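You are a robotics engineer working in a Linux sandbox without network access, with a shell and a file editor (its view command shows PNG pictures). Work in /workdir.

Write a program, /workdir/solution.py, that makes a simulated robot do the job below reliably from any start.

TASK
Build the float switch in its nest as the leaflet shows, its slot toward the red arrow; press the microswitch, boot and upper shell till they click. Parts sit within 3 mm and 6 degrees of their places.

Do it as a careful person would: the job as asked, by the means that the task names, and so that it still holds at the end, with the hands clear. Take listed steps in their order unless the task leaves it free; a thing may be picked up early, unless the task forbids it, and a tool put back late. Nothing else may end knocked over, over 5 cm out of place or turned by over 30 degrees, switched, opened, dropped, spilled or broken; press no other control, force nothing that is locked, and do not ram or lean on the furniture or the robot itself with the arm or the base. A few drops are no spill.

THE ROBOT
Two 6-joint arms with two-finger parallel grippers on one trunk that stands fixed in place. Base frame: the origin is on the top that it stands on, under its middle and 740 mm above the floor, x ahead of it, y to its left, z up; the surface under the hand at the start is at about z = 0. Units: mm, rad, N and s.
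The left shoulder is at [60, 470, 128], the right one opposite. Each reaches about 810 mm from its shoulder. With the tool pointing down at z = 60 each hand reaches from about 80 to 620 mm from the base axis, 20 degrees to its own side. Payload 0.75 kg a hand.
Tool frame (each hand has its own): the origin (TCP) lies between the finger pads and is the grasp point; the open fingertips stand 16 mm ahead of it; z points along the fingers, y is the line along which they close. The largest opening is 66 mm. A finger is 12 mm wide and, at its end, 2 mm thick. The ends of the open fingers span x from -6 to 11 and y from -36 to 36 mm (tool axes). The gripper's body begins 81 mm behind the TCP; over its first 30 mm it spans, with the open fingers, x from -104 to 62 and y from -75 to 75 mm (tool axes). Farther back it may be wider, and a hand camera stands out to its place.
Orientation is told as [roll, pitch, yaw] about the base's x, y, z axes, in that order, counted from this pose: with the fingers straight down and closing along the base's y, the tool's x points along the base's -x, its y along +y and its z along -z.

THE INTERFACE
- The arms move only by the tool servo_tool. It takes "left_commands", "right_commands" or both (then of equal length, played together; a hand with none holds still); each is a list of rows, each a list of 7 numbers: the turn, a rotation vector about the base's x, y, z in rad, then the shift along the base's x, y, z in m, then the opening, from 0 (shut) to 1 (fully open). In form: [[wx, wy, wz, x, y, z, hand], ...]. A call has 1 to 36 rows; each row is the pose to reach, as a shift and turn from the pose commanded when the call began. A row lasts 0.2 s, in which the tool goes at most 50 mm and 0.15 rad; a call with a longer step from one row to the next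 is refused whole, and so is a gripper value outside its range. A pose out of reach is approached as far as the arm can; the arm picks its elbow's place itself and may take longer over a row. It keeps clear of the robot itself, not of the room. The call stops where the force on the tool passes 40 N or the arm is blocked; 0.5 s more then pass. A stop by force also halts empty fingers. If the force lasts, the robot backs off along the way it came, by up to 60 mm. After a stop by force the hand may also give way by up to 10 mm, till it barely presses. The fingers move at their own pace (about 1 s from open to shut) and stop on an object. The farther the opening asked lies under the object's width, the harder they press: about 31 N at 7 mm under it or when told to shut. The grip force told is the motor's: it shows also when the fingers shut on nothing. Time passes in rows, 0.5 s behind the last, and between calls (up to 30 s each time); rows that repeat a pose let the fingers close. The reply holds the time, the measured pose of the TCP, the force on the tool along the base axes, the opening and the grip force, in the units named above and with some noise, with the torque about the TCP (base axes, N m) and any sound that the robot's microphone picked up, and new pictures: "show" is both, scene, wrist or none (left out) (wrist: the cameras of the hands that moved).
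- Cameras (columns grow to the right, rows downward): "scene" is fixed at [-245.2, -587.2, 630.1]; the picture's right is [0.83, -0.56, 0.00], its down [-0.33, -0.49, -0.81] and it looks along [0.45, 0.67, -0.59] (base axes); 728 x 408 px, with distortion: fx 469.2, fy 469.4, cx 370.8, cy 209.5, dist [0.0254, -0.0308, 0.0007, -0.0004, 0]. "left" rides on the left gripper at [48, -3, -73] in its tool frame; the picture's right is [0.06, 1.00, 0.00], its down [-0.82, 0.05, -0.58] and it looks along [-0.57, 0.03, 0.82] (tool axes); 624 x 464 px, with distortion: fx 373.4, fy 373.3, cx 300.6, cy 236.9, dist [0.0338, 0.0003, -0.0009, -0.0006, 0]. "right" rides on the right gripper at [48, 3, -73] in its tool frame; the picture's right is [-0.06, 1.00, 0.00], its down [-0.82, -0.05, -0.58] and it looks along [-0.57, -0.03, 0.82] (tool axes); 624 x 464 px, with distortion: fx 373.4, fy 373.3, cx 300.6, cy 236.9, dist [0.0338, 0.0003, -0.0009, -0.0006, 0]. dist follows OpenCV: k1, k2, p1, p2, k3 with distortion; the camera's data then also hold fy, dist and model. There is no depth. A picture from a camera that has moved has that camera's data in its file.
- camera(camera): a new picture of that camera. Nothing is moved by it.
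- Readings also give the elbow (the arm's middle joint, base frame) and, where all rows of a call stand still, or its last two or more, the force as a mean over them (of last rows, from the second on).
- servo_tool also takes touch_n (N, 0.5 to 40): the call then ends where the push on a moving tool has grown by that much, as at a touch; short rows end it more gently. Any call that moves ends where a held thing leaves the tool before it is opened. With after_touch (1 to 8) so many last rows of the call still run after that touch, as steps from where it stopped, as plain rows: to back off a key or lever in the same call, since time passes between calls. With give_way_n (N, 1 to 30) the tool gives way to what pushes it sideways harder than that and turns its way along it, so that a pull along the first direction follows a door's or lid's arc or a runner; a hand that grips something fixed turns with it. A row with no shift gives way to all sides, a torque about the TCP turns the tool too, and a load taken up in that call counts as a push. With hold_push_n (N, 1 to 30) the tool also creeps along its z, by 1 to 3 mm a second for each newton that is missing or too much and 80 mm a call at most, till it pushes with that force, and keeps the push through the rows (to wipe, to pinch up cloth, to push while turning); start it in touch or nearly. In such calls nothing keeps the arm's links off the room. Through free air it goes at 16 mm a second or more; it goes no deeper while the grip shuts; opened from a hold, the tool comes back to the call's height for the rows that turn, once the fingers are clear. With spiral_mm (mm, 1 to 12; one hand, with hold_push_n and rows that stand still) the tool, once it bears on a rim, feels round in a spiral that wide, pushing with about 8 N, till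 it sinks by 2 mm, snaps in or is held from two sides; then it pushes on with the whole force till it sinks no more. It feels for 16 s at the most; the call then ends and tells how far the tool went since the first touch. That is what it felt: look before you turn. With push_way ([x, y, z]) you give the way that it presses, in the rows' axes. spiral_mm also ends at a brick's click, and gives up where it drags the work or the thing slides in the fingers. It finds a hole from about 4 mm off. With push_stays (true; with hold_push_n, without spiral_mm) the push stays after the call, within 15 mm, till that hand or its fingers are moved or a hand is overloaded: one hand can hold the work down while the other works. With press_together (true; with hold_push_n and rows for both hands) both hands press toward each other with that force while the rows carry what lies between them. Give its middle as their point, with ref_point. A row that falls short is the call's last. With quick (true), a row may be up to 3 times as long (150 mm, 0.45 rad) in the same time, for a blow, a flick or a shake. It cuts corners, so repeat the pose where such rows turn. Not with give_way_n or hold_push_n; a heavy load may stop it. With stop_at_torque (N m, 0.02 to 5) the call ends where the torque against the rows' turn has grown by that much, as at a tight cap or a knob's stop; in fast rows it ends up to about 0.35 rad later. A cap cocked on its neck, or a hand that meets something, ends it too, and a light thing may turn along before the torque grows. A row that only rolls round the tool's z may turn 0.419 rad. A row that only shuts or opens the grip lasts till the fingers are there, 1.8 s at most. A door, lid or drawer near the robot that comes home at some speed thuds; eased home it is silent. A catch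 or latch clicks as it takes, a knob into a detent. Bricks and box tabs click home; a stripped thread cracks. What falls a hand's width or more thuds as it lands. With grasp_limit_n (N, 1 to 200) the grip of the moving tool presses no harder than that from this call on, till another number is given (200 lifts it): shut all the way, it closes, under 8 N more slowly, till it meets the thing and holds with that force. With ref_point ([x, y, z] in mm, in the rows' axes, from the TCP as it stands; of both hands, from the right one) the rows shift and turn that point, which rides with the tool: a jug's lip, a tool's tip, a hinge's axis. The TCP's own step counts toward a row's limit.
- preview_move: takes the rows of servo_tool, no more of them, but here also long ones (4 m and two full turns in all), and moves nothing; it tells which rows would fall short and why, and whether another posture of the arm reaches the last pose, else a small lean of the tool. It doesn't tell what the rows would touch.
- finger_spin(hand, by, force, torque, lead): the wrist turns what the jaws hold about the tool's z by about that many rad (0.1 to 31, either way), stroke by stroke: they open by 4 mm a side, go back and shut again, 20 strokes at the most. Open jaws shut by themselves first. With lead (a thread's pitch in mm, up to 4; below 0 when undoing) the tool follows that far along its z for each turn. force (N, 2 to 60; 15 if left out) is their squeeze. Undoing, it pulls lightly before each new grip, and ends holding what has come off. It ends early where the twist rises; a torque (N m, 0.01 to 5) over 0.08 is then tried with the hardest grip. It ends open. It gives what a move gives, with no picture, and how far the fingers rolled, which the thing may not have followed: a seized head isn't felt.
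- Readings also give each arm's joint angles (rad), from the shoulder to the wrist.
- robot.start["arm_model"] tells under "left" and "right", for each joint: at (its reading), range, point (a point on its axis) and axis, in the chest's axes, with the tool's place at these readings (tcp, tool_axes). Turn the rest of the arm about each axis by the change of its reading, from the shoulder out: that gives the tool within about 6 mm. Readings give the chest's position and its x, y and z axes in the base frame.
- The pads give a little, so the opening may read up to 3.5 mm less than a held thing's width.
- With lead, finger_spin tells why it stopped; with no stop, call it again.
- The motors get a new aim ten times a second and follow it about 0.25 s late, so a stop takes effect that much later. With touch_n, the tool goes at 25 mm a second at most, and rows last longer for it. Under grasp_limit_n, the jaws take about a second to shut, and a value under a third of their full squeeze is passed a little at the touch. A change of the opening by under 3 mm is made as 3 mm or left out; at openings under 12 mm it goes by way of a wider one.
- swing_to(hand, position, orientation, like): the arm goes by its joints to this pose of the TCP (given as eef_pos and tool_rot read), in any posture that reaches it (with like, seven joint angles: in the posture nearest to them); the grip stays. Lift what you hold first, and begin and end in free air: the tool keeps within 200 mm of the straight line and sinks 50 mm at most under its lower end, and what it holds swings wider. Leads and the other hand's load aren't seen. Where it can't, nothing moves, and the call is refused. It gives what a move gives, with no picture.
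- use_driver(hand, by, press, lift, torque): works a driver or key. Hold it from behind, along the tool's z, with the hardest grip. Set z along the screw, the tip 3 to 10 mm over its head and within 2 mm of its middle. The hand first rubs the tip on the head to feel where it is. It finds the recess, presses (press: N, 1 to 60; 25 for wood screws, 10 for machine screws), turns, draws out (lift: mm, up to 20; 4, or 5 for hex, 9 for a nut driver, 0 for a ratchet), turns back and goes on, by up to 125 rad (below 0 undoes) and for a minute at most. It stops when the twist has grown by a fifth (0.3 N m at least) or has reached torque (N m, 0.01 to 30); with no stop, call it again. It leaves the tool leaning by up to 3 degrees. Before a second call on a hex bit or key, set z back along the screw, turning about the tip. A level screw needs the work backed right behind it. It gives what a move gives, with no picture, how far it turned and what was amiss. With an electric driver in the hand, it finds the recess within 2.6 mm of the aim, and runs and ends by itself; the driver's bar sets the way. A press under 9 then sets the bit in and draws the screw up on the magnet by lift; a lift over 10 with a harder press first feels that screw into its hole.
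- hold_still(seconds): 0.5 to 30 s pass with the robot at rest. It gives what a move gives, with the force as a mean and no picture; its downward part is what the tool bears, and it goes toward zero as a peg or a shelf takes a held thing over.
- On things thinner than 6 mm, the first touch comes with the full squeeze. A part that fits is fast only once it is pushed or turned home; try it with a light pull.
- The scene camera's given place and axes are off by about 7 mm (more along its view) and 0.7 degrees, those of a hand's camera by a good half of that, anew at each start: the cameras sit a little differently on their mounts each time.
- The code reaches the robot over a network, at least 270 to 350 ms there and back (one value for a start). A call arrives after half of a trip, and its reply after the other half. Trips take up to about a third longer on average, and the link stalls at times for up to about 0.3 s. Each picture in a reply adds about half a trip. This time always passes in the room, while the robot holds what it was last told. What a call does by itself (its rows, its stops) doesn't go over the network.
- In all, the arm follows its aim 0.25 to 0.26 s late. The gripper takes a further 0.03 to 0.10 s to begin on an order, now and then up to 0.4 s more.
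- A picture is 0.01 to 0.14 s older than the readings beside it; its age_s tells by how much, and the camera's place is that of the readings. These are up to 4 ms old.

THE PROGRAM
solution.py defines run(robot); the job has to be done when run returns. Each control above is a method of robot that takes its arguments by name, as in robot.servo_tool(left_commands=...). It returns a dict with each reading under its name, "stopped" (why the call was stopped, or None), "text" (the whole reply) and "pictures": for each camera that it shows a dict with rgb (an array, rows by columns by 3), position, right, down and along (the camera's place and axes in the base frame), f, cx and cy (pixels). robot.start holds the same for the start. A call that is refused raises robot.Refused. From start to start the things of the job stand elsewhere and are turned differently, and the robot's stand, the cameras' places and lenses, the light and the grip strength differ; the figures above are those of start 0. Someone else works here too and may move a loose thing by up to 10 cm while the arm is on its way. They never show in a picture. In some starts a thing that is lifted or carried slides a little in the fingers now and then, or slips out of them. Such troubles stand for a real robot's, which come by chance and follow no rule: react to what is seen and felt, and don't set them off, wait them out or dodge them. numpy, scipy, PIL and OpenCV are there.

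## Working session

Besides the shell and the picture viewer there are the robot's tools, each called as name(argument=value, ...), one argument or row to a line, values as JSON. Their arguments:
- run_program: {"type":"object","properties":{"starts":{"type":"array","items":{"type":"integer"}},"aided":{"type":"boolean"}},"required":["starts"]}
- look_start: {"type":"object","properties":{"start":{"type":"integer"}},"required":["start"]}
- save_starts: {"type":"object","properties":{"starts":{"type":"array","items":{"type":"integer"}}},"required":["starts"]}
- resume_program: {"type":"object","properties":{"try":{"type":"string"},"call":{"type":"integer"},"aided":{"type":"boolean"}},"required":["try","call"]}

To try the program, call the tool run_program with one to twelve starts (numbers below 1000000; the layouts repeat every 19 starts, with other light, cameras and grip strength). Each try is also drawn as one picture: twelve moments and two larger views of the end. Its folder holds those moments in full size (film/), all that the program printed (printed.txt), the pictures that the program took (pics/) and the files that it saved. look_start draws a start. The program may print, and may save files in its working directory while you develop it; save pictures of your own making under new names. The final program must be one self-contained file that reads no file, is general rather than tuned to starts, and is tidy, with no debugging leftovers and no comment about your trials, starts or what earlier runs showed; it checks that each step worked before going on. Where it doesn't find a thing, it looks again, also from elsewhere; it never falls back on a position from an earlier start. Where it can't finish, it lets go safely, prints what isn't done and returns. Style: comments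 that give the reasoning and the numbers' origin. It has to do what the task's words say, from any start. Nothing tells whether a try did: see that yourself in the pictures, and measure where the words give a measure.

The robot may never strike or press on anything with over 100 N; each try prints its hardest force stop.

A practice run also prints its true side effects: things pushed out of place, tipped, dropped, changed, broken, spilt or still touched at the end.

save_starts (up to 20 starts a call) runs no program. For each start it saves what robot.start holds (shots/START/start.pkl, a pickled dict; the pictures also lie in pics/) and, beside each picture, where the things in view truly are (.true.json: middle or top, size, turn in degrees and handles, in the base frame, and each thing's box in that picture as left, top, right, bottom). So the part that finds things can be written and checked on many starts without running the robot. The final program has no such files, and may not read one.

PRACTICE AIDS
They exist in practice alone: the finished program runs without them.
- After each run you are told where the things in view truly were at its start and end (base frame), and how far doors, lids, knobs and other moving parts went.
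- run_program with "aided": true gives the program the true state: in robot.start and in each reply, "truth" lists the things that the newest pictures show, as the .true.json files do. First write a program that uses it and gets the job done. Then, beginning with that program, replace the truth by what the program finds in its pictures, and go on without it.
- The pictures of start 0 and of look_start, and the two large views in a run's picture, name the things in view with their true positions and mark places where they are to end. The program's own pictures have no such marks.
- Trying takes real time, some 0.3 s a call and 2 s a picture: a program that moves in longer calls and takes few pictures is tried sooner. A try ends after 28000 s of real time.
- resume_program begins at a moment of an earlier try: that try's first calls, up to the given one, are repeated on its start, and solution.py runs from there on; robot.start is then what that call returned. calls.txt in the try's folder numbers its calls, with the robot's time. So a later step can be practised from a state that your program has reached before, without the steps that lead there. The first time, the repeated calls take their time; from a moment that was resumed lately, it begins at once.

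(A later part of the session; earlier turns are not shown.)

View /workdir/runs/041_start87/film.png

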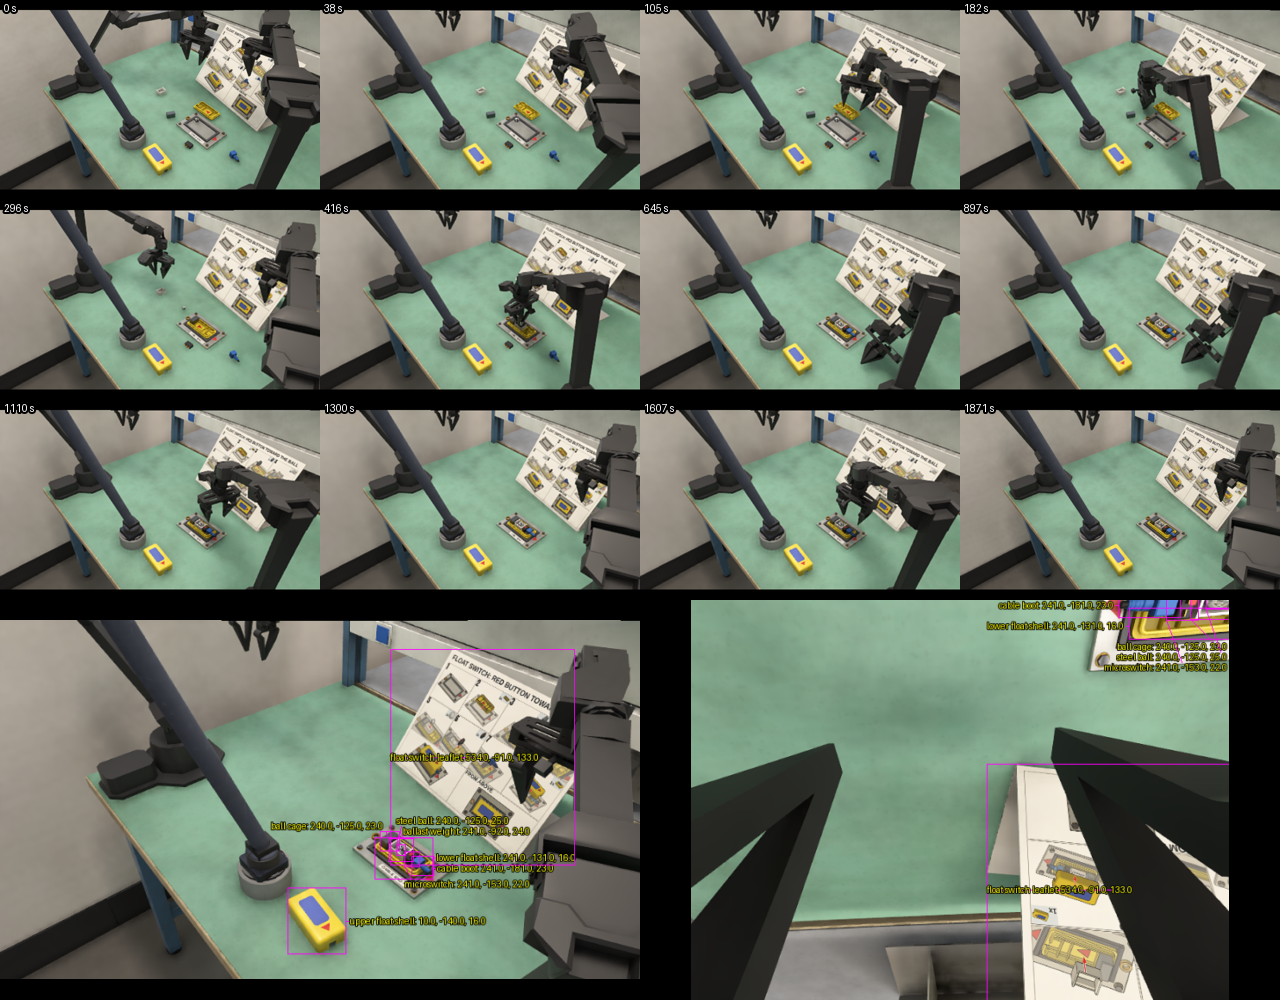

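```bash
cd /workdir && cat runs/041_start87/printed.txt; ls runs/041_start87 | head; wc -l runs/041_start87/calls.txt; tail -n +170 runs/041_start87/calls.txt | cut -c1-220 | head -150
```

```text
Not done, as the upper shell would not go in. Still to go in: upper shell.
calls.txt
film
film.png
pics
printed.txt
solution.py
535 runs/041_start87/calls.txt
170 552.9 s servo_tool
171 554.8 s servo_tool
172 556.9 s servo_tool
173 558.8 s servo_tool
174 560.7 s servo_tool
175 563.9 s servo_tool
176 565.3 s servo_tool
177 566.8 s servo_tool
178 568.4 s servo_tool
179 569.8 s servo_tool
180 572.7 s servo_tool
181 576.0 s servo_tool
182 578.9 s servo_tool
183 581.3 s servo_tool
184 583.4 s servo_tool
185 585.0 s servo_tool
186 587.8 s servo_tool
187 591.4 s servo_tool
188 594.8 s servo_tool
189 597.0 s servo_tool
190 598.9 s servo_tool
191 602.0 s servo_tool
192 603.5 s servo_tool
193 605.0 s servo_tool
194 606.4 s servo_tool
195 608.3 s servo_tool
196 609.7 s servo_tool
197 612.5 s servo_tool
198 619.6 s servo_tool
199 622.5 s servo_tool
200 624.4 s servo_tool
201 628.7 s servo_tool
202 636.8 s servo_tool
203 644.9 s servo_tool
204 645.9 s servo_tool
205 649.9 s servo_tool
206 658.0 s servo_tool
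207 659.8 s servo_tool
208 662.8 s servo_tool
209 667.7 s servo_tool
210 672.8 s servo_tool
211 675.0 s servo_tool
212 677.4 s servo_tool
213 679.6 s servo_tool
214 683.0 s servo_tool
215 685.4 s servo_tool
216 687.8 s servo_tool
217 689.9 s servo_tool
218 693.8 s servo_tool
219 696.0 s servo_tool
220 698.1 s servo_tool
221 700.3 s servo_tool
222 703.7 s servo_tool
223 706.1 s servo_tool
224 708.5 s servo_tool
225 710.7 s servo_tool
226 714.5 s servo_tool
227 719.1 s servo_tool
228 721.9 s servo_tool
229 727.0 s servo_tool
230 729.8 s servo_tool
231 741.5 s servo_tool
232 744.4 s servo_tool
233 746.3 s servo_tool
234 750.8 s servo_tool
235 758.9 s servo_tool
236 766.9 s servo_tool
237 768.0 s servo_tool
238 772.0 s servo_tool
239 780.1 s servo_tool
240 782.0 s servo_tool
241 785.0 s servo_tool
242 789.9 s servo_tool
243 795.2 s servo_tool
244 798.2 s servo_tool
245 800.5 s servo_tool
246 802.8 s servo_tool
247 804.9 s servo_tool
248 808.4 s servo_tool
249 810.8 s servo_tool
250 813.2 s servo_tool
251 815.5 s servo_tool
252 820.1 s servo_tool
253 823.2 s servo_tool
254 825.4 s servo_tool
255 827.9 s servo_tool
256 830.2 s servo_tool
257 833.5 s servo_tool
258 836.0 s servo_tool
259 838.4 s servo_tool
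260 840.7 s servo_tool
261 845.3 s servo_tool
262 849.9 s servo_tool
263 852.7 s servo_tool
264 857.7 s servo_tool
265 860.5 s servo_tool
266 872.2 s servo_tool
267 875.1 s servo_tool
268 876.9 s servo_tool
269 881.1 s servo_tool
270 889.3 s servo_tool
271 897.3 s servo_tool
272 898.3 s servo_tool
273 902.4 s servo_tool
274 910.5 s servo_tool
275 912.3 s servo_tool
276 915.6 s servo_tool
277 920.6 s servo_tool
278 925.6 s servo_tool
279 928.4 s servo_tool
280 930.5 s servo_tool
281 932.9 s servo_tool
282 935.1 s servo_tool
283 938.6 s servo_tool
284 941.1 s servo_tool
285 943.6 s servo_tool
286 945.8 s servo_tool
287 950.0 s servo_tool
288 952.6 s servo_tool
289 954.8 s servo_tool
290 957.2 s servo_tool
291 959.4 s servo_tool
292 962.8 s servo_tool
293 965.2 s servo_tool
294 967.6 s servo_tool
295 969.8 s servo_tool
296 974.0 s servo_tool
297 978.6 s servo_tool
298 981.4 s servo_tool
299 986.4 s servo_tool
300 989.1 s servo_tool
301 1000.3 s servo_tool
302 1003.2 s servo_tool
303 1005.0 s servo_tool
304 1009.2 s servo_tool
305 1017.3 s servo_tool
306 1025.3 s servo_tool
307 1026.3 s servo_tool
308 1030.4 s servo_tool
309 1038.5 s servo_tool
310 1040.3 s servo_tool
311 1043.4 s servo_tool
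312 1048.5 s servo_tool
313 1053.6 s servo_tool
314 1055.8 s servo_tool
315 1058.0 s servo_tool
316 1060.2 s servo_tool
317 1063.6 s servo_tool
318 1066.0 s servo_tool
319 1068.4 s servo_tool
```

```bash
cd /workdir && wc -l src/*.py && cat mk.sh final.sh && grep -n -i "drag" src/[a-h]_*.py
```

```text
   333 src/a_geo.py
   241 src/b_pic.py
   212 src/c_arm.py
   117 src/d_scene.py
    47 src/dev_log.py
    36 src/dev_run.py
   358 src/e_bench.py
   254 src/f_plan.py
   327 src/g_hand.py
   214 src/h_job.py
    35 src/x_ball.py
    59 src/x_data.py
    22 src/x_drag.py
  2255 total
#!/bin/sh
cd /workdir && cat src/[a-h]_*.py src/dev_log.py src/dev_run.py "$@" > solution.py && python -m py_compile solution.py
#!/bin/sh
cd /workdir && cat src/[a-h]_*.py | grep -v -E '^ *(trace|mark)\(' > solution.py && python -m py_compile solution.py && ! grep -n -E '\b(trace|mark)\(|DEG' solution.py
src/c_arm.py:168:        """The command that drags each joint to q against its friction, coming this way."""
src/f_plan.py:46:class Drag(Move):
src/f_plan.py:193:    def drags(self, T):
src/f_plan.py:209:                moves.append(Drag(arm, part, inv(T) @ tool, width, opening, cost + self.distrust(arm, inv(T) @ tool)))
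src/f_plan.py:212:    def drag(self, T, spots):
src/f_plan.py:221:        moves = [move for move in self.drags(T) if roomy(move, np.zeros(3))]
src/f_plan.py:254:        return move or self.drag(T, spots)
src/g_hand.py:123:    def drag(self, move):
src/g_hand.py:133:        trace('   dragged', self.opening, step_to(self.tool(), move.goal @ move.grip) * DEG, self.reply[self.side + '_force'])
src/h_job.py:149:        if isinstance(move, Drag):
src/h_job.py:150:            hand.drag(move)
```

```bash
cd /workdir && cat src/h_job.py
```

```text
# ---------------------------------------------------------------- the job

class Job:
    """Both hands at the bench. One works at a time, while the other is parked."""

    TRIES = 20  # moves and searches for one part; it needs up to 3, and each slip adds 2 or 3

    def __init__(self, robot):
        self.hands = [Hand(robot, side) for side in ('left', 'right')]
        self.bench, self.asides = Bench(self.hands), cycle([0, 50, -40])
        for hand in self.hands:
            hand.bench = self.bench

    def survey(self):
        """Pictures of the whole table, each hand of its half, and each time from other places than the last."""
        views, aside = [], next(self.asides)
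        for hand in self.hands:
            self.make_way(hand)
            hand.aimed_opening = FULL_OPENING
            # The fingers leave free a strip of about 25 degrees, so these views overlap by half.
            for y, pitches in ((260, (-8, 4, 16, 28)), (100, (33, 21, 9, -3))):
                for pitch in pitches:
                    station = hand.station(y + aside, pitch + aside / 10)
                    if hand.solve(station) is not None:
                        hand.travel(station)
                        views.append(View(hand))
            hand.park()
        return views

    def calibrate(self):
        """Each camera sees its own fingers, and then the nest from many sides: that tells how the arm's
        readings are off. The leaflet, by which the table's free top is known, is placed anew as that improves."""
        bench = self.bench
        for hand in self.hands:
            hand.swing(hand.solve(hand.station(360)))
        for hand in self.hands:
            hand.see_fingers()
        mark('survey')
        views = []
        for _ in range(3):
            views += self.survey()
            bench.find_leaflet(views)
            bench.find_nest(views)
            if NEST in bench.things:
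                break
        else:
            raise GiveUp('the nest is not to be seen')
        bench.find_leaflet(views)
        mark('nest')
        for hand in self.hands:
            for yaw, roll, pitch, distance in ((0, 0, 0, 230), (50, 0, 20, 200), (100, 15, 0, 200), (100, 0, 0, 170),
                                               (0, 0, -20, 200), (-50, 0, 0, 170)):
                turns = [tool_turn(-hand.sign * np.radians(yaw), np.radians([-hand.sign * (roll + more), pitch]))
                         for more in (0, 10, 20, 30)]
                view = hand.view_from(bench.things[NEST].pose[:3, 3], distance, turns)
                if view and bench.sight_nest(view):
                    views.append(view)
            hand.park()
        bench.find_leaflet(views)
        bench.find_parts(views, ORDER)
        bench.scene.lasting = len(bench.scene.sightings)

    def look_down(self, T, distance, yaw):
        """A view of a place from above, by the hand on its side or else by the other; None if neither gets there."""
        for hand in sorted(self.hands, key=lambda hand: -hand.sign * T[1, 3]):
            self.make_way(hand)
            hand.aimed_opening = FULL_OPENING
            turns = [tool_turn(-hand.sign * yaw, np.radians([-hand.sign * roll, pitch]))
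                     for roll in (0, 15, 30) for pitch in (0, 15, 30, -15)]
            view = hand.view_from(T[:3, 3] * [1, 1, 0], distance, turns)
            if view:
                return view
        return None

    def take_stock(self, part):
        """Look for a part where it was last: from near, from higher up and from another side.
        Then look at what a mishap may have moved beside it."""
        bench = self.bench
        for distance, yaw in ((180, 0), (290, 0), (180, 1.3)):
            if part not in bench.things:
                bench.note(part, bench.last_seen[part])
            view = self.look_down(bench.things[part].pose, distance, yaw)
            if view and bench.in_view(view, NEST):
                bench.sight(view, NEST, 6, 0.7)
            # It may have dropped straight into its place.
            due = view and part is self.left_to_do()[0] and not part.clicks
            if due and apart(bench.things[part].pose, bench.home(part), 0) < 30 and bench.in_place(view, part, 0.68):
                bench.count_as_built(part)
                break
            if view and bench.locate(view, part, 9):
                view.arm.take_in(view)
                break
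            bench.lose(part)
        for other in ORDER if view else ():
            if other is part or other not in bench.things or not bench.in_view(view, other):
                continue
            if other not in bench.built:
                if not bench.locate(view, other, 3):
                    bench.lose(other)
            elif other in (WEIGHT, CAGE, BALL) and not bench.in_place(view, other):
                bench.built.remove(other)
                bench.lose(other)

    def find(self, part):
        """Look for a part: round where it was last, then over the whole table and closely at both ends of the nest."""
        bench = self.bench
        if part in bench.things or part in bench.last_seen:
            self.take_stock(part)
        if part not in bench.things:
            ends = [bench.things[NEST].pose @ flat(x, 0, 0) for x in (-45, 45)]
            views = self.survey() + [self.look_down(end, 200, yaw) for yaw in (0, 1.3) for end in ends]
            bench.find_parts([view for view in views if view], ORDER, fallen=True)
        if part not in bench.things:
            print(f'The {part.name} is not to be seen.')

    def make_way(self, hand):
        for other in self.hands:
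            if other is not hand:
                other.park()

    def check_ball(self):
        """Pressing the other parts home may have set the ball rolling: see to it before the upper shell hides it."""
        bench, move = self.bench, Planner(self.bench, self.hands, BALL).touch_ball()
        if move:
            mark('check ball')
            self.make_way(move.arm)
            if move.arm.centre_ball(move):
                return
        views = (self.look_down(bench.home(BALL), 180, yaw) for yaw in (0, 1.3))
        if not any(view and bench.in_place(view, BALL) for view in views):
            bench.built.remove(BALL)
            bench.lose(BALL)
            raise Moved('the ball is no longer in its cage')

    def shift(self, part, clear_away):
        """One move of a part, into the nest or on the way there."""
        move = Planner(self.bench, self.hands, part).plan(clear_away)
        if not move:
            raise Trouble(f'no hand can take the {part.name}')
        if part is UPPER and move.into_nest and not self.bench.lies_on(part, self.bench.things[part].pose):
            self.check_ball()
        hand = move.arm
        trace('MOVE', part.name, hand.side, 'into nest' if move.into_nest else move.goal[:3, 3], 'tilt', round(np.degrees(np.arccos(min(1, -(self.bench.things[part].pose @ move.grip)[2, 2])))), 'cost', round(move.cost, 1), 'at', self.bench.things[part].pose[:3, 3])
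        self.make_way(hand)
        self.bench.failures.append(move)
        mark('pick ' + part.name)
        if isinstance(move, Drag):
            hand.drag(move)
        elif move.into_nest:
            hand.pick(move)
            mark('in ' + part.name)
            hand.set_in()
        else:
            hand.pick(move)
            mark('put ' + part.name)
            hand.put_down(move.goal)
        self.bench.failures.pop()

    def left_to_do(self):
        return [part for part in ORDER if part not in self.bench.built]

    def next_part(self, tries):
        """The part that is due by the leaflet, unless a later one must be seen to first: one whose place
        isn't known, since no hand can keep clear of that, or one that lies in the nest or the lower shell."""
        things, (due, *later) = self.bench.things, self.left_to_do()
        unseen = [part for part in later if part not in things and tries[part] < 3]
        in_the_way = [part for part in later if part in things and self.bench.lies_on(part, things[part].pose)]
        return (unseen + in_the_way + [due])[0]

    def build(self):
        """Move part after part; after trouble, first get clear and find that part again."""
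        tries, troubled = dict.fromkeys(ORDER, 0), None
        while self.left_to_do():
            part = troubled or self.next_part(tries)
            tries[part] += 1
            if tries[part] > self.TRIES:
                raise GiveUp(f"the {part.name} {'would not go in' if part in self.bench.things else 'was not found'}")
            try:
                if troubled or part not in self.bench.things:
                    mark('find ' + part.name)
                    for hand in self.hands:
                        hand.recover()
                    if part not in self.bench.built:
                        self.find(part)
                    troubled = None
                else:
                    self.shift(part, clear_away=part is not self.left_to_do()[0])
            except (Trouble, np.linalg.LinAlgError) as trouble:
                print(f'Trying again: {trouble}.')
                trace('TROUBLE', trouble)
                troubled = None if isinstance(trouble, Moved) else part

    def wind_up(self):
        """Put down what a hand still holds and take both hands away."""
        for hand in self.hands:
            try:
                hand.recover()
                hand.park()
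            except (Trouble, GiveUp) as trouble:
                print(f'The {hand.side} hand is not put away: {trouble}.')


def run(robot):
    job = Job(robot)
    try:
        job.calibrate()
        job.build()
        print('The float switch is built.')
    except Exception as reason:  # whatever it is, no hand may be left holding or pressing on something
        trace(traceback.format_exc())
        print(f"Not done, as {reason}. Still to go in: {', '.join(part.name for part in job.left_to_do())}.")
    job.wind_up()
```

```bash
cd /workdir && cat src/f_plan.py
```

```text
# ---------------------------------------------------------------- where a hand can go

# The gripper's body as the robot's description gives it, taken to go on like that up to the
# wrist, and a 42 mm camera round the camera's place.
BODY = [np.vstack([rect(83, 75, z, x=-21) for z in (-200, -81)]), np.vstack([rect(19, 24, z, x=47) for z in (-100, -61)])]
FINGER = finger_shape(0, -81)[0][1]
BODY_HULLS, FINGER_HULL = [hull(corners) for corners in BODY], hull(FINGER)


def room(points, T, opening, load=None):
    """The least gaps that the fingers, the gripper's body and the load of a tool at T leave to some points
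    and to the table."""
    def gap(planes, others, corners):
        least = (others @ planes[:, :3].T + planes[:, 3]).max(1).min(initial=99)
        return min(least, apply(T, corners)[:, 2].min())
    points = apply(inv(T), points)
    points = points[(abs(points + [0, 0, 60]) < [130, 100, 150]).all(1)]  # a box round the hand
    folded = np.c_[points[:, 0], abs(points[:, 1]) - opening / 2, points[:, 2]]
    fingers = gap(FINGER_HULL, folded, FINGER)
    body = min(gap(planes, points, corners) for planes, corners in zip(BODY_HULLS, BODY))
    if not load:
        return fingers, body, 99
    near = apply(inv(load.pose), points)
    near = near[norm(near, axis=1) < load.part.reach + 45]
    return fingers, body, gap(load.part.hull, near, apply(load.pose, load.part.mesh.corners))


class Move:
    """One pick and place: the tool's pose in the part's frame, the part's width between the jaws
    (0: it is only touched from above), the opening to come with, and where the part goes: a pose
    on the table or, into the nest, one like Part.place."""

    def __init__(self, arm, part, grip, width, opening, cost):
        self.arm, self.part, self.grip, self.width, self.opening, self.cost = arm, part, grip, width, opening, cost
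        self.goal, self.into_nest = None, False

    def to(self, goal, cost, into_nest=False):
        """This pick with a goal, at so much more cost."""
        move = type(self)(self.arm, self.part, self.grip, self.width, self.opening, self.cost + cost)
        move.goal, move.into_nest = goal, into_nest
        return move


class Drag(Move):
    """A move in which the part slides over the table."""


def cheapest(moves):
    return min(filter(None, moves), key=lambda move: move.cost, default=None)


class Planner:
    """Chooses the next move for a part. A part is set in only from straight above with the jaws closing
    across the shell. Where no hand can take it like that, it is first put down elsewhere, or stood up.
    Costs weigh what makes a move less sure: a joint at its limit, tight jaws or a tight body cost 3 each,
    a radian of lean 4, and having gone wrong before 2."""

    BACK = 50.0  # mm from which a hand comes in along its fingers: the part is then in full view
    RELAY = 4.0  # what putting a part down on the way costs
    # For each joint, rad from its limits: what must be left for corrections of some mm, and from where on it is at ease.
    SPARE, EASE = np.array([[0.02, 0.08, 0.2, 0.08, 0.06, 0.12], [0.09, 0.3, 0.6, 0.4, 0.2, 0.5]])

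    def __init__(self, bench, arms, part):
        self.bench, self.arms, self.part = bench, arms, part
        self.points, self.leaflet = bench.obstacles(part), apply(bench.things[LEAFLET].pose, LEAFLET.skin)

    def strain(self, arm, T, back):
        """How awkward (from 0 up) it is for an arm to get to T from the pose back; None if it can't."""
        q = arm.solve(T, spare=self.SPARE)
        if q is None or arm.solve(back, q + arm.errors[:6], 0.5 * self.SPARE) is None:
            return None
        return 3 * ramp(np.minimum(q - arm.limits[:, 0], arm.limits[:, 1] - q), self.EASE, self.SPARE).sum()

    def distrust(self, arm, grip):
        """What it costs that this grip has gone wrong before."""
        return 2 * sum(old.arm is arm and apart(old.grip, grip, 40) < 5 for old in self.bench.failures)

    def picks(self, T, axes, tilts):
        """The ways to take the part at T with the jaws closing along one of its own axes, best first."""
        part, moves = self.part, []
        up = np.round(T[2, :3] / abs(T[2, :3]).max() * 0.51)  # the one of its own axes that points up most
        # A shell may be taken off its middle and, among other things, a part by its top.
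        alongs = (0, 20, -20) if part in (LOWER, UPPER) else (0,)
        rises = (0, 4, 8) if self.bench.askew(part, T) and part not in (LOWER, BALL) else (0,)
        for axis, sign, tilt, along, rise in product(axes, (1, -1), np.radians(tilts), alongs, rises):
            if abs(axis @ up) > 0.1:
                continue
            R = turn(axis * sign * tilt) @ np.transpose([cross(axis * sign, -up), axis * sign, -up])
            # The lower corner of a leaning fingertip stays 3 mm over the table, and the tip 4 mm under the part's top.
            tip = np.array([along, 0, max(part.grip, 3 + 5 * abs(np.sin(tilt)))]) if up[2] > 0 else part.middle
            tip = tip + up * min(rise, abs(up) @ part.size / 2 - 4 - up @ (tip - part.middle))
            grip, width = pose(tip - R @ TIP, R), part.size[np.argmax(abs(axis))]
            for arm in self.arms:
                strain = self.strain(arm, T @ grip, T @ grip @ pose(-UP * self.BACK))
                if strain is None:
                    continue
                # The hand arrives within about 2 mm: open as wide as leaves the fingers' backs that much room.
                for play in (14, 10, 7, 5):
                    opening = min(width + play, FULL_OPENING)
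                    fingers, body, _ = room(self.points, T @ grip, opening)
                    if fingers > min(2.4, (play - 3) / 4):
                        cost = strain + 4 * abs(tilt) + abs(along) / 8 + rise + ramp(play, 14, 5) * 3 + ramp(body, 20, 4) * 3
                        moves += [Move(arm, part, grip, width, opening, cost + self.distrust(arm, grip))] * bool(body > 4)
                        break
        return sorted(moves, key=lambda move: move.cost)

    def closing_axes(self, final):
        """The part's own axes along which the jaws may close on it; for the final move, only across the shell."""
        if self.part is BALL:
            return [turn(UP * yaw)[1] for yaw in np.arange(6) * np.pi / 6]
        x, y, z = np.eye(3)
        return [y] if final or self.part in (LOWER, UPPER) else [y, z] if self.part is BOOT else [y, x, z]

    def direct(self, T):
        """The best move from T straight into the nest, or None."""
        part, moves = self.part, []
        place = self.bench.things[NEST].pose @ part.place
        for move in self.picks(T, self.closing_axes(True), [0]) if T[2, 2] > 0.9 else ():
            # The ball goes in with whichever of its axes the jaws close along across the shell.
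            squared = flat(0, 0, 0, np.arctan2(move.grip[0, 1], move.grip[1, 1]) if part is BALL else 0)
            for spin in (squared, squared @ HALF_TURN)[:1 + part.alike]:
                tool = place @ spin @ move.grip
                strain = self.strain(move.arm, tool, raised(tool, 40))
                if strain is not None and room(self.leaflet, tool, 0)[1] > 5:
                    moves.append(move.to(part.place @ spin, strain, True))
        return cheapest(moves)

    def spots(self, T):
        """Free places on the table as (cost, place), those first that are little out of the way from T
        to the nest, have 45 mm of room all round and lie in the middle of the hands' reach."""
        places, nest = np.mgrid[150:430:30.0, -360:361:30.0].reshape(2, -1).T, self.bench.things[NEST].pose[:2, 3]
        low = self.points[self.points[:, 2] < 60][::3, :2]
        gaps = np.array([norm(low - place, axis=1).min() for place in places]) - self.part.reach
        detour = norm(places - T[:2, 3], axis=1) + norm(places - nest, axis=1) - norm(nest - T[:2, 3])
        costs = (detour + 4 * np.maximum(45 - gaps, 0) + 0.3 * abs(places[:, 0] - 300)) / 70
        return [(costs[k], places[k]) for k in np.argsort(costs) if gaps[k] > 12 and self.bench.on_table(*places[k])]

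    def landing(self, move, goal):
        """The move, ending on the table at goal; None if the hand doesn't get there."""
        tool = goal @ move.grip
        strain = self.strain(move.arm, tool, raised(tool, 40))
        if strain is not None:
            fingers, body, _ = room(self.points, tool, move.width + 10)
            if fingers > 2.4 and body > 6:
                return move.to(goal, self.RELAY + strain + ramp(body, 20, 6) * 3)
        return None

    def carries(self, T, rest):
        """The picks at T with which the part can be put down in the resting pose rest. For a quarter turn
        the hand leans one way to take it and the other way to put it down."""
        axes = [axis for axis in self.closing_axes(False) if abs(rest[2, :3] @ axis) < 0.5]
        tilts = (40, 47, 50) if rest[2, :3] @ T[2, :3] < 0.5 else (0, 12, 22, 30, 35, 40, 44)
        moves = self.picks(T, axes, sorted({sign * tilt for tilt in tilts for sign in (1, -1)}))
        # The gripper's body meets the table at a lean of some 50 degrees, toward its wide side sooner.
        moves = [move for move in moves if (rest @ move.grip)[2, 2] < -np.cos(np.radians(51))]
        return [move for move in moves if room(np.empty((0, 3)), rest @ move.grip, 0)[1] > 6][:24]

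    def relay(self, moves, rest, spots, then=None, best=None):
        """The cheapest of some picks and spots to put the part down at, counting the move then(goal) that follows."""
        found = 0
        for (detour, spot), yaw in product(spots if moves else (), np.arange(12) * np.pi / 6):
            # Something a little cheaper isn't worth a long search.
            bound = best.cost - detour - 1 - 0.3 * found if best else np.inf
            if bound < moves[0].cost + self.RELAY:
                break
            goal = flat(*spot, 0, yaw) @ rest
            move = next(filter(None, (self.landing(move, goal) for move in moves if move.cost + self.RELAY < bound)), None)
            following = then(goal) if then and move and move.cost < bound else None
            if move and (following or not then):
                best, found = cheapest([best, move.to(goal, detour + (following.cost if then else 0))]), found + 1
        return best

    def same_rest(self, T):
        """The resting pose that is most like T."""
        return rested(self.part, pose(-T[:3, :3] @ self.part.middle, T[:3, :3]))

    def upright_pick(self, T):
        return cheapest(self.picks(T, self.closing_axes(True), [0]))

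    def stand_up(self, T, spots=None):
        """The move that turns the part by a quarter toward upright, on the spot unless others are given."""
        upright, on_end, *_ = resting_poses(self.part, True)
        rest = on_end if T[2, 2] < -0.5 or self.part is BOOT and abs(T[2, 1]) > 0.5 else upright
        then = (self.direct if spots else self.upright_pick) if rest is upright else None
        return self.relay(self.carries(T, rest), rest, spots or [(0, apply(T, self.part.middle)[:2])], then)

    def way_out(self, move, T):
        """Where to put down a part that is in the hand at T, lying as it is most nearly held."""
        return self.relay([move], self.same_rest(T), self.spots(T))

    def drags(self, T):
        """The ways to get hold of the part at T, if not squarely, best first. A shell is held under the shut
        fingertips. A smaller part would tip over under them, and is pinched at its middle instead."""
        part, moves, middle, skin = self.part, [], apply(T, self.part.middle), apply(T, self.part.skin)
        shell, leans = part in (LOWER, UPPER), np.radians([25, 32, 39, 46, 52])
        # The lower corner of a leaning fingertip is up to 5 mm under its middle, and stays 3 mm over the table.
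        top, waist = middle * [1, 1, 2], np.r_[middle[:2], max(middle[2], 8)]
        tips = [top + along * T[:3, 0] for along in (0, 30, -30)] if shell else [waist]
        for arm, yaw, lean, tip in product(self.arms, np.arange(24) * np.pi / 12, np.r_[leans, -leans], tips):
            # It leans about the jaws' line, so that the pads touch; best with the camera uppermost, where it sees more.
            R = turn(UP * yaw) @ tool_turn(0, (0, lean))
            width = 0 if shell else 2 * abs((skin - middle) @ R[:, 1]).max()
            tool, opening = pose(tip - R @ TIP, R), 40 if shell else width + 12
            strain = self.strain(arm, tool, tool @ pose(-UP * self.BACK)) if opening <= FULL_OPENING else None
            if strain is not None:
                cost = strain + 4 * abs(lean) + 2 * (lean < 0) + (norm((tip - middle)[:2]) + width) / 20
                moves.append(Drag(arm, part, inv(T) @ tool, width, opening, cost + self.distrust(arm, inv(T) @ tool)))
        return sorted(moves, key=lambda move: move.cost)

    def drag(self, T, spots):
        """Beside the trunk or the leaflet a hand gets to a part only leaning away from them, and its jaws may then
        not close square to the part. It can still draw it to the nearest free spot where they do."""
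        middle, skin = apply(T, self.part.middle), apply(T, self.part.skin[::4])
        low = cKDTree(self.points[self.points[:, 2] < 2 * middle[2]])

        def roomy(move, step):
            fingers, body, _ = room(self.points, pose(step) @ T @ move.grip, move.opening if move.width else 0)
            return fingers > 2.4 and body > 6
        moves = [move for move in self.drags(T) if roomy(move, np.zeros(3))]
        for spot in sorted((spot for _, spot in spots), key=lambda spot: norm(spot - middle[:2]))[:30]:
            steps = np.linspace(0, 1, 20)[1:, None] * np.r_[spot - middle[:2], 0]
            goal = pose(steps[-1]) @ T
            if all(low.query(skin + step)[0].min() > 5 for step in steps) and self.carries(goal, self.same_rest(goal)):
                for move in moves:
                    reached = self.strain(move.arm, goal @ move.grip, raised(goal @ move.grip, 50)) is not None
                    if reached and all(roomy(move, step) for step in steps):
                        return move.to(goal, 0)
        return None

    def touch_ball(self):
        """The move that has the shut fingertips on top of the ball in its cage."""
        moves = []
        for arm, spin in product(self.arms, (np.eye(4), HALF_TURN)):
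            grip = spin @ pose(UP * BALL.size[2], DOWN) @ pose(-TIP)
            tool = self.bench.home(BALL) @ grip
            strain = self.strain(arm, tool, raised(tool, 30))
            moves += [Move(arm, BALL, grip, 0, 40, strain)] * (strain is not None)
        return cheapest(moves)

    def plan(self, clear_away=False):
        """The best next move, or None. A part that is only to be cleared away doesn't go into the nest."""
        T = self.bench.things[self.part].pose
        rest, spots = self.same_rest(T), self.spots(T)
        if T[2, 2] < 0.7:
            move = self.stand_up(T, spots) or self.relay(self.carries(T, rest), rest, spots, self.stand_up)
        else:
            direct = None if clear_away else self.direct(T)
            if direct and direct.cost < self.RELAY:
                return direct
            moves = self.carries(T, rest)
            move = self.relay(moves, rest, spots, self.direct, direct) or self.relay(moves, rest, spots, self.upright_pick)
        return move or self.drag(T, spots)
```

```bash
cd /workdir && cat src/g_hand.py
```

```text
# ---------------------------------------------------------------- what a hand does

def tip_height(T):
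    return apply(T, TIP)[2]


class Hand(Arm):
    """An arm with its camera and jaws. It nears everything in steps and corrects each by what it sees."""

    bench = move = None

    def travel(self, goal, look=True):
        """Go to a pose over all that stands on the table, no higher than leaves 10 mm of room."""
        points = self.bench.obstacles(self.load and self.load.part)
        opening = max(self.opening, self.aimed_opening)
        stride = 35 if not self.load else 12 if self.load.part is BALL else 25  # a ball that slips out rolls on
        # Where a hand that turns would sweep the leaflet, it first draws back to x = 330.
        for height, farthest in product((50, 80, 120, 170), (np.inf, 330)):
            start, end = (pose((min(farthest - T[0, 3], 0), 0, max(height - tip_height(T), 0))) @ T
                          for T in (self.tool(), goal))
            if self.solve(start, self.q + self.errors[:6], -0.012) is None or self.solve(end) is None:
                continue
            up, over = self.line(start, 20), self.solve(end)
            shares = eased(max(abs(over - up[-1]).max() / 0.16, norm(end[:3, 3] - start[:3, 3]) / stride))
            across = [up[-1] + (over - up[-1]) * share for share in shares]
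            if all(min(room(points, self.tool(q), opening, self.load)) > 10 for q in across[1:-1]):
                down = self.line(goal, 15, over) if apart(goal, end, 100) > 1 else []
                return self.follow(up + across + down, look)
        raise Trouble(f'the {self.side} hand has no free way there')

    def station(self, y, pitch=0.0):
        """A pose high over the table and before the leaflet: the wrist y mm out to its own side,
        the hand pitched back by pitch degrees."""
        R = tool_turn(0, (0, np.radians(pitch)))
        return pose((250, self.sign * y, 480) + 200 * R[:, 2], R)

    def park(self):
        """Go where it is clear of the work and of the other hand."""
        if apart(self.tool(), self.station(360), 100) > 40:
            self.travel(self.station(360), look=False)

    def view_from(self, point, distance, turns):
        """Look at a point with the first of some tool turns that the arm can take up; None if it can't with any."""
        for R in turns:
            # The middle of what the fingers leave free of the picture lies 16 degrees off the tool's axis.
            T = pose(point - R @ (self.camera_mount()[:3, 3] + distance * np.array([-0.28, 0, 0.96])), R)
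            reached = self.solve(T, spare=0.5 * Planner.SPARE + 0.02) is not None
            if reached and min(room(self.bench.obstacles(), T, FULL_OPENING)) > 25:
                self.travel(T)
                return View(self)
        return None

    def see_fingers(self):
        """See its own fingers, half and fully open; if they don't stand out, against another background."""
        for y, pitch in ((360, 0), (260, 10), (160, 20)):
            if pitch:
                self.travel(self.station(y, pitch), look=False)
            seen = False
            for opening in (30, FULL_OPENING):
                self.jaws(opening, look=True)
                seen |= self.bench.scene.sight_fingers(View(self))
            if seen:
                return
        raise GiveUp(f'the {self.side} camera does not show its fingers')

    def take_in(self, view):
        """Bring what was sighted in a view to bear on where the hand, its load and the things are."""
        mount = self.camera_mount()
        self.bench.scene.solve()
        self.slop = view.slop if view.settled else self.slop
        if self.load:
            # The load was seen from the camera, so it moves with the camera's estimated mount.
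            self.load.pose, self.load.guess = self.camera_mount() @ inv(mount) @ [self.load.pose, self.load.guess]

    def see_part(self, part, loose):
        """Tells whether the last picture shows a loose part."""
        view = View(self)
        if not self.bench.locate(view, part, loose):
            return False
        self.take_in(view)
        return True

    def see_work(self):
        """See the load and the nest with what is in it."""
        view = View(self)
        if self.load and not (self.holds() and self.bench.see_load(view)):
            raise Trouble(f'the {self.load.part.name} is not in the hand as it was')
        for part in (NEST, LOWER):
            if part in self.bench.built and not self.bench.sight(view, part, 2):
                self.bench.sight(view, part, 6, 0.7)
        self.take_in(view)
        return view

    def holds(self):
        """Whether the jaws press on something other than each other; empty, they reach their aim within 3 mm."""
        return self.opening > self.aimed_opening + 3 and self.reply[self.side + '_grip_force'] > 5

    # ------------------------------------------------------------ taking

    def over_grip(self, back):
        """The tool's pose so far back along its fingers from the grip on the part, where that was seen last."""
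        return self.bench.things[self.move.part].pose @ self.move.grip @ pose(-UP * back)

    def approach(self, move, backs):
        """Come in to a part in steps that end so many mm short of the grip, looking before each."""
        part, self.move, self.aimed_opening, self.heard = move.part, move, move.opening, ''
        planned = self.bench.things[part].pose
        self.travel(self.over_grip(Planner.BACK))
        # The survey has it to within 9 mm, a close view to within 2.
        for back, loose in zip(backs, (9, 2, 2)):
            if not self.see_part(part, loose):
                if loose > 2:
                    self.bench.lose(part)
                raise Trouble(f'the {part.name} is not to be seen where it was')
            if apart(self.bench.things[part].pose, planned, 40) > 16:  # beyond the room that the plan has left
                self.bench.failures.pop()
                raise Moved(f'the {part.name} lies elsewhere than was thought')
            trace('   off', step_to(self.over_grip(0), self.tool()) * DEG)
            self.go(self.over_grip(back), 8, look=back > 0)

    def drag(self, move):
        """Draw a part over the table, pinched between the jaws or under the shut fingertips."""
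        part, things, pinched = move.part, self.bench.things, move.width > 0
        self.approach(move, [22, 0] if pinched else [22])
        self.jaws(0)
        self.go(raised(self.over_grip(0), 2 if pinched else -5), 3, free=False)
        trace('   on top', self.opening, move.width, step_to(self.tool(), self.over_grip(0)) * DEG, self.reply[self.side + '_force'])
        # The fingertips hold on a shell hardly better than it does on the table; at 15 N its weight counts for little.
        shift = (move.goal - things[part].pose)[:3, 3]
        self.follow(self.line(pose(shift) @ self.tool(), 5), free=False, press=0 if pinched else 15)
        trace('   dragged', self.opening, step_to(self.tool(), move.goal @ move.grip) * DEG, self.reply[self.side + '_force'])
        # It may have stayed behind anywhere on the way.
        self.bench.note(part, pose(0.7 * shift) @ things[part].pose)
        self.bench.lose(part)
        if pinched:
            self.jaws(move.opening)
        self.go(raised(self.tool(), 40))

    def pick(self, move):
        """Take a part and lift it."""
        part, things, grip = move.part, self.bench.things, self.over_grip
        self.approach(move, [22, 7, 0])
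        # A move ends within about 1.5 mm of its aim, unless the hand has met something.
        for _ in range(3):
            trace('   grip', step_to(grip(0), self.tool()) * DEG)
            if apart(self.tool(), grip(0), 0) < 1.8:
                break
            self.go(grip(0), 2, free=False)
        if apart(self.tool(), grip(0), 0) > 4:
            raise Trouble(f'something keeps the fingers from the {part.name}')
        # The jaws centre and square it, but along them it stays where it lay.
        off = apply(inv(self.tool()) @ things[part].pose, part.middle) - apply(inv(move.grip), part.middle)
        held = pose(off * [1, 0, 1]) @ inv(move.grip)
        # So far under its width, the jaws keep their full squeeze if it slides down to where it is narrower.
        self.jaws(move.width - 16)
        trace('   closed', self.opening, move.width, self.reply[self.side + '_grip_force'])
        if not (self.holds() and -4.5 < self.opening - move.width < 2):  # the pads give by up to 3.5 mm
            raise Trouble(f'the jaws have not got the {part.name}')
        self.load = Thing(part, held)
        self.bench.lose(part)
        self.go(raised(self.tool(), 30), 8, look=True)
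        self.see_load()

    def see_load(self):
        """Make sure that the load is still there, and see how it is held."""
        if not self.holds():
            raise Trouble(f'the {self.load.part.name} has slipped out of the jaws')
        self.bench.see_load(View(self))

    # ------------------------------------------------------------ putting down

    def bringing(self, goal):
        """The tool's pose that has the load at goal."""
        return goal @ inv(self.load.pose)

    def lean_on(self, q, forces):
        """Aim past the angles q so that the fingertips press down with these forces (N) in turn."""
        down = np.sign(self.push(q, 1)) * (abs(self.push(q, 1)) > 1e-4)
        self.send([self.lead(q, down) + self.push(q, force) for force in forces])

    def let_go(self, play):
        """Open by play mm, draw the fingers out, and look."""
        self.bench.last_seen[self.load.part], self.load = self.tool() @ self.load.pose, None
        self.jaws(self.move.width + play)
        self.go(self.tool() @ pose(-UP * 35), 8, look=True)

    def put_down(self, goal):
        """Set the load on the table, and see where it has come to lie."""
        part = self.load.part
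        self.travel(raised(self.bringing(goal), 20))
        self.see_load()
        self.go(raised(self.bringing(goal), 3), 6)
        # Away from the nest the table's height is sure to 3 mm only: go on till the hand stays behind.
        for depth in (2, 4, 6):
            self.go(raised(self.bringing(goal), -depth), 2, free=False)
            trace('   down', depth, step_to(self.tool(), self.bringing(goal)) * DEG, self.reply[self.side + '_force'])
            if tip_height(self.tool()) > tip_height(self.bringing(goal)) - depth + 1.2:
                break
        # Take the pressure off first, or the fingers would jump down as they open.
        self.send([(self.command + self.lead(self.q, 0)) / 2, self.lead(self.q, 0)])
        self.let_go(10)
        T = self.bench.last_seen[part]
        self.bench.things[part] = Thing(part, rested(part, T) if part is not BALL else pose(goal[:3, 3]))
        if not self.see_part(part, 4):
            self.bench.lose(part)

    # ------------------------------------------------------------ building

    def home_of(self, part):
        """Like Bench.home, but turned the way the part is being set in."""
        return self.bench.things[NEST if part is LOWER else LOWER].pose @ self.move.goal

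    def over_home(self, height):
        """The tool's pose that has the load so high over its place."""
        return raised(self.bringing(self.home_of(self.load.part)), height)

    def miss(self):
        """The step by which the load is off its place."""
        return step_to(self.tool(), self.over_home(0))

    def line_up(self, heights):
        """Come down over the place in steps of (height, tolerance), and at each correct by what is seen
        till no corner of the load is farther off than that."""
        for height, tolerance in heights:
            for _ in range(4):
                move = self.go if norm(self.miss()[3:5]) < 10 else self.travel
                move(self.over_home(height), look=True)
                self.see_work()
                trace('   hover', height, self.miss() * DEG)
                if norm(self.miss()[3:5]) + self.load.part.reach * abs(self.miss()[2]) < tolerance:
                    break

    def press_home(self):
        """Lower the load into its place and press; tells whether it is home."""
        clicks = self.load.part.clicks
        self.go(self.over_home(0), 2, free=False)
        trace('   down', self.miss() * DEG, self.reply[self.side + '_force'], self.heard)
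        for radius in (1.2, 2.2):
            if self.miss()[5] > 3:
                # It has caught on an edge: circle under light pressure till it slips in.
                level = self.over_home(self.miss()[5] - 2.5)
                ring = [self.solve_near(pose(at) @ level, self.q, 0.1) for at in circle(radius, 0, 8)]
                self.follow(ring + ring[:2], free=False)
                trace('   circled', self.miss() * DEG, self.reply[self.side + '_force'], self.heard)
                self.go(self.over_home(0), 2, free=False)
                trace('   down', self.miss() * DEG, self.reply[self.side + '_force'], self.heard)
        q = self.solve_near(self.over_home(0), self.q, 0.1)
        # Push fits take 6 to 30 N. Press harder by steps till it clicks, staying under the 40 N that stop the arm.
        for force in (4, 10, 16, 22, 28) if clicks else (4,):
            self.lean_on(q, (force - 3, force, force))
            trace('   press', force, self.miss() * DEG, self.reply[self.side + '_force'], self.heard)
            if 'snap' in self.heard or norm(self.reply[self.side + '_force']) > 33:
                break
        down = self.miss()[5] < 2.5
        # Let off at once, the arm would spring up and jolt the work.
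        self.lean_on(q, np.linspace(force, -1, force // 5 + 3)[1:])
        trace('   relaxed', self.miss() * DEG, self.reply[self.side + '_force'], self.heard)
        return 'snap' in self.heard if clicks else down

    def set_in(self):
        """Build the load in, let go, and make sure that it sits in its place."""
        part, things = self.load.part, self.bench.things
        if part is BALL:
            # The cage has no room for the fingers beside the ball: they stop 1 mm over its sides, and the ball drops in.
            self.line_up([(30, 2), (CAGE_SIDE + 1 - CAGE_FLOOR - BALL.grip, 0.9)])
        else:
            # At 32 mm it clears the parts beside it, at 13 the lower shell's lip and at 8 the ribs and the nest's frame.
            self.line_up([(32, 2), (13, 1), (8, 0.7)])
            if not self.press_home():
                self.line_up([(13, 1), (8, 0.6)])
                if not self.press_home():
                    raise Trouble(f'the {part.name} does not go home')
        self.let_go(7)  # wider, the fingers would meet the lower shell's wall
        things[part] = Thing(part, self.home_of(part))
        if part is not LOWER:
            # It has half a millimetre of play in the nest.
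            things[LOWER] = Thing(LOWER, things[LOWER].pose, (0.002, 0.002, 0.1, 5, 5, 0.3))
        view = self.see_work()
        # A part that has clicked is fast.
        if not (part.clicks or self.bench.in_place(view, part)):
            raise Trouble(f'the {part.name} is not to be seen in its place')
        self.bench.count_as_built(part)

    def centre_ball(self, move):
        """The ball has 7 mm to roll either way. Off its middle, roll it back under the shut fingertips,
        which go twice as far as it does. Tells whether it is seen in the cage."""
        def tips(along, height):
            return self.bench.home(BALL) @ pose((along, 0, height)) @ move.grip
        self.move, self.aimed_opening = move, move.opening
        self.travel(tips(0, 25))
        for _ in range(4):
            off = self.bench.ball_off_middle(self.see_work())
            if off is None or abs(off) < 1.2:  # of the 3 mm allowed, 1 is kept for the upper shell's jolt
                break
            self.jaws(0)
            self.go(tips(1.5 * off, 6))
            for along, height in ((1.5 * off, -2), (-0.5 * off, -2), (-0.5 * off, 6)):
                self.go(tips(along, height), 1.5, free=False)
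                trace('   roll', step_to(self.tool(), tips(along, height)) * DEG, self.reply[self.side + '_force'])
            self.aimed_opening = move.opening
            self.go(tips(0, 25), look=True)
        return off is not None

    def recover(self):
        """After trouble: get clear of the table, and put down what the jaws still hold."""
        if self.move and self.move.into_nest and self.move.part.clicks and 'snap' in self.heard:
            self.bench.count_as_built(self.move.part)
            self.load = None
        if self.load and not self.holds():
            part, T = self.load.part, self.tool() @ self.load.pose
            over_home = self.move.into_nest and norm(self.miss()[3:5]) < 10
            self.bench.last_seen[part], self.load = self.home_of(part) if over_home else rested(part, T), None
        if not self.load and tip_height(self.tool()) < 45:  # lower, the fingers may be round something
            self.jaws(max(self.opening, self.move.width + 7))
            self.go(self.tool() @ pose(-UP * 40), 8)
        if self.load or not self.command_known:
            self.go(raised(self.tool(), max(65 - tip_height(self.tool()), 1)), 8)
        if not self.command_known:
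            self.swing(self.q)  # on the spot, only to know the commanded pose again
        if self.load:
            move = Planner(self.bench, [self], self.load.part).way_out(self.move, self.tool() @ self.load.pose)
            if not move:
                raise GiveUp(f'there is no place to put the {self.load.part.name} down')
            self.move = move
            self.put_down(move.goal)
```

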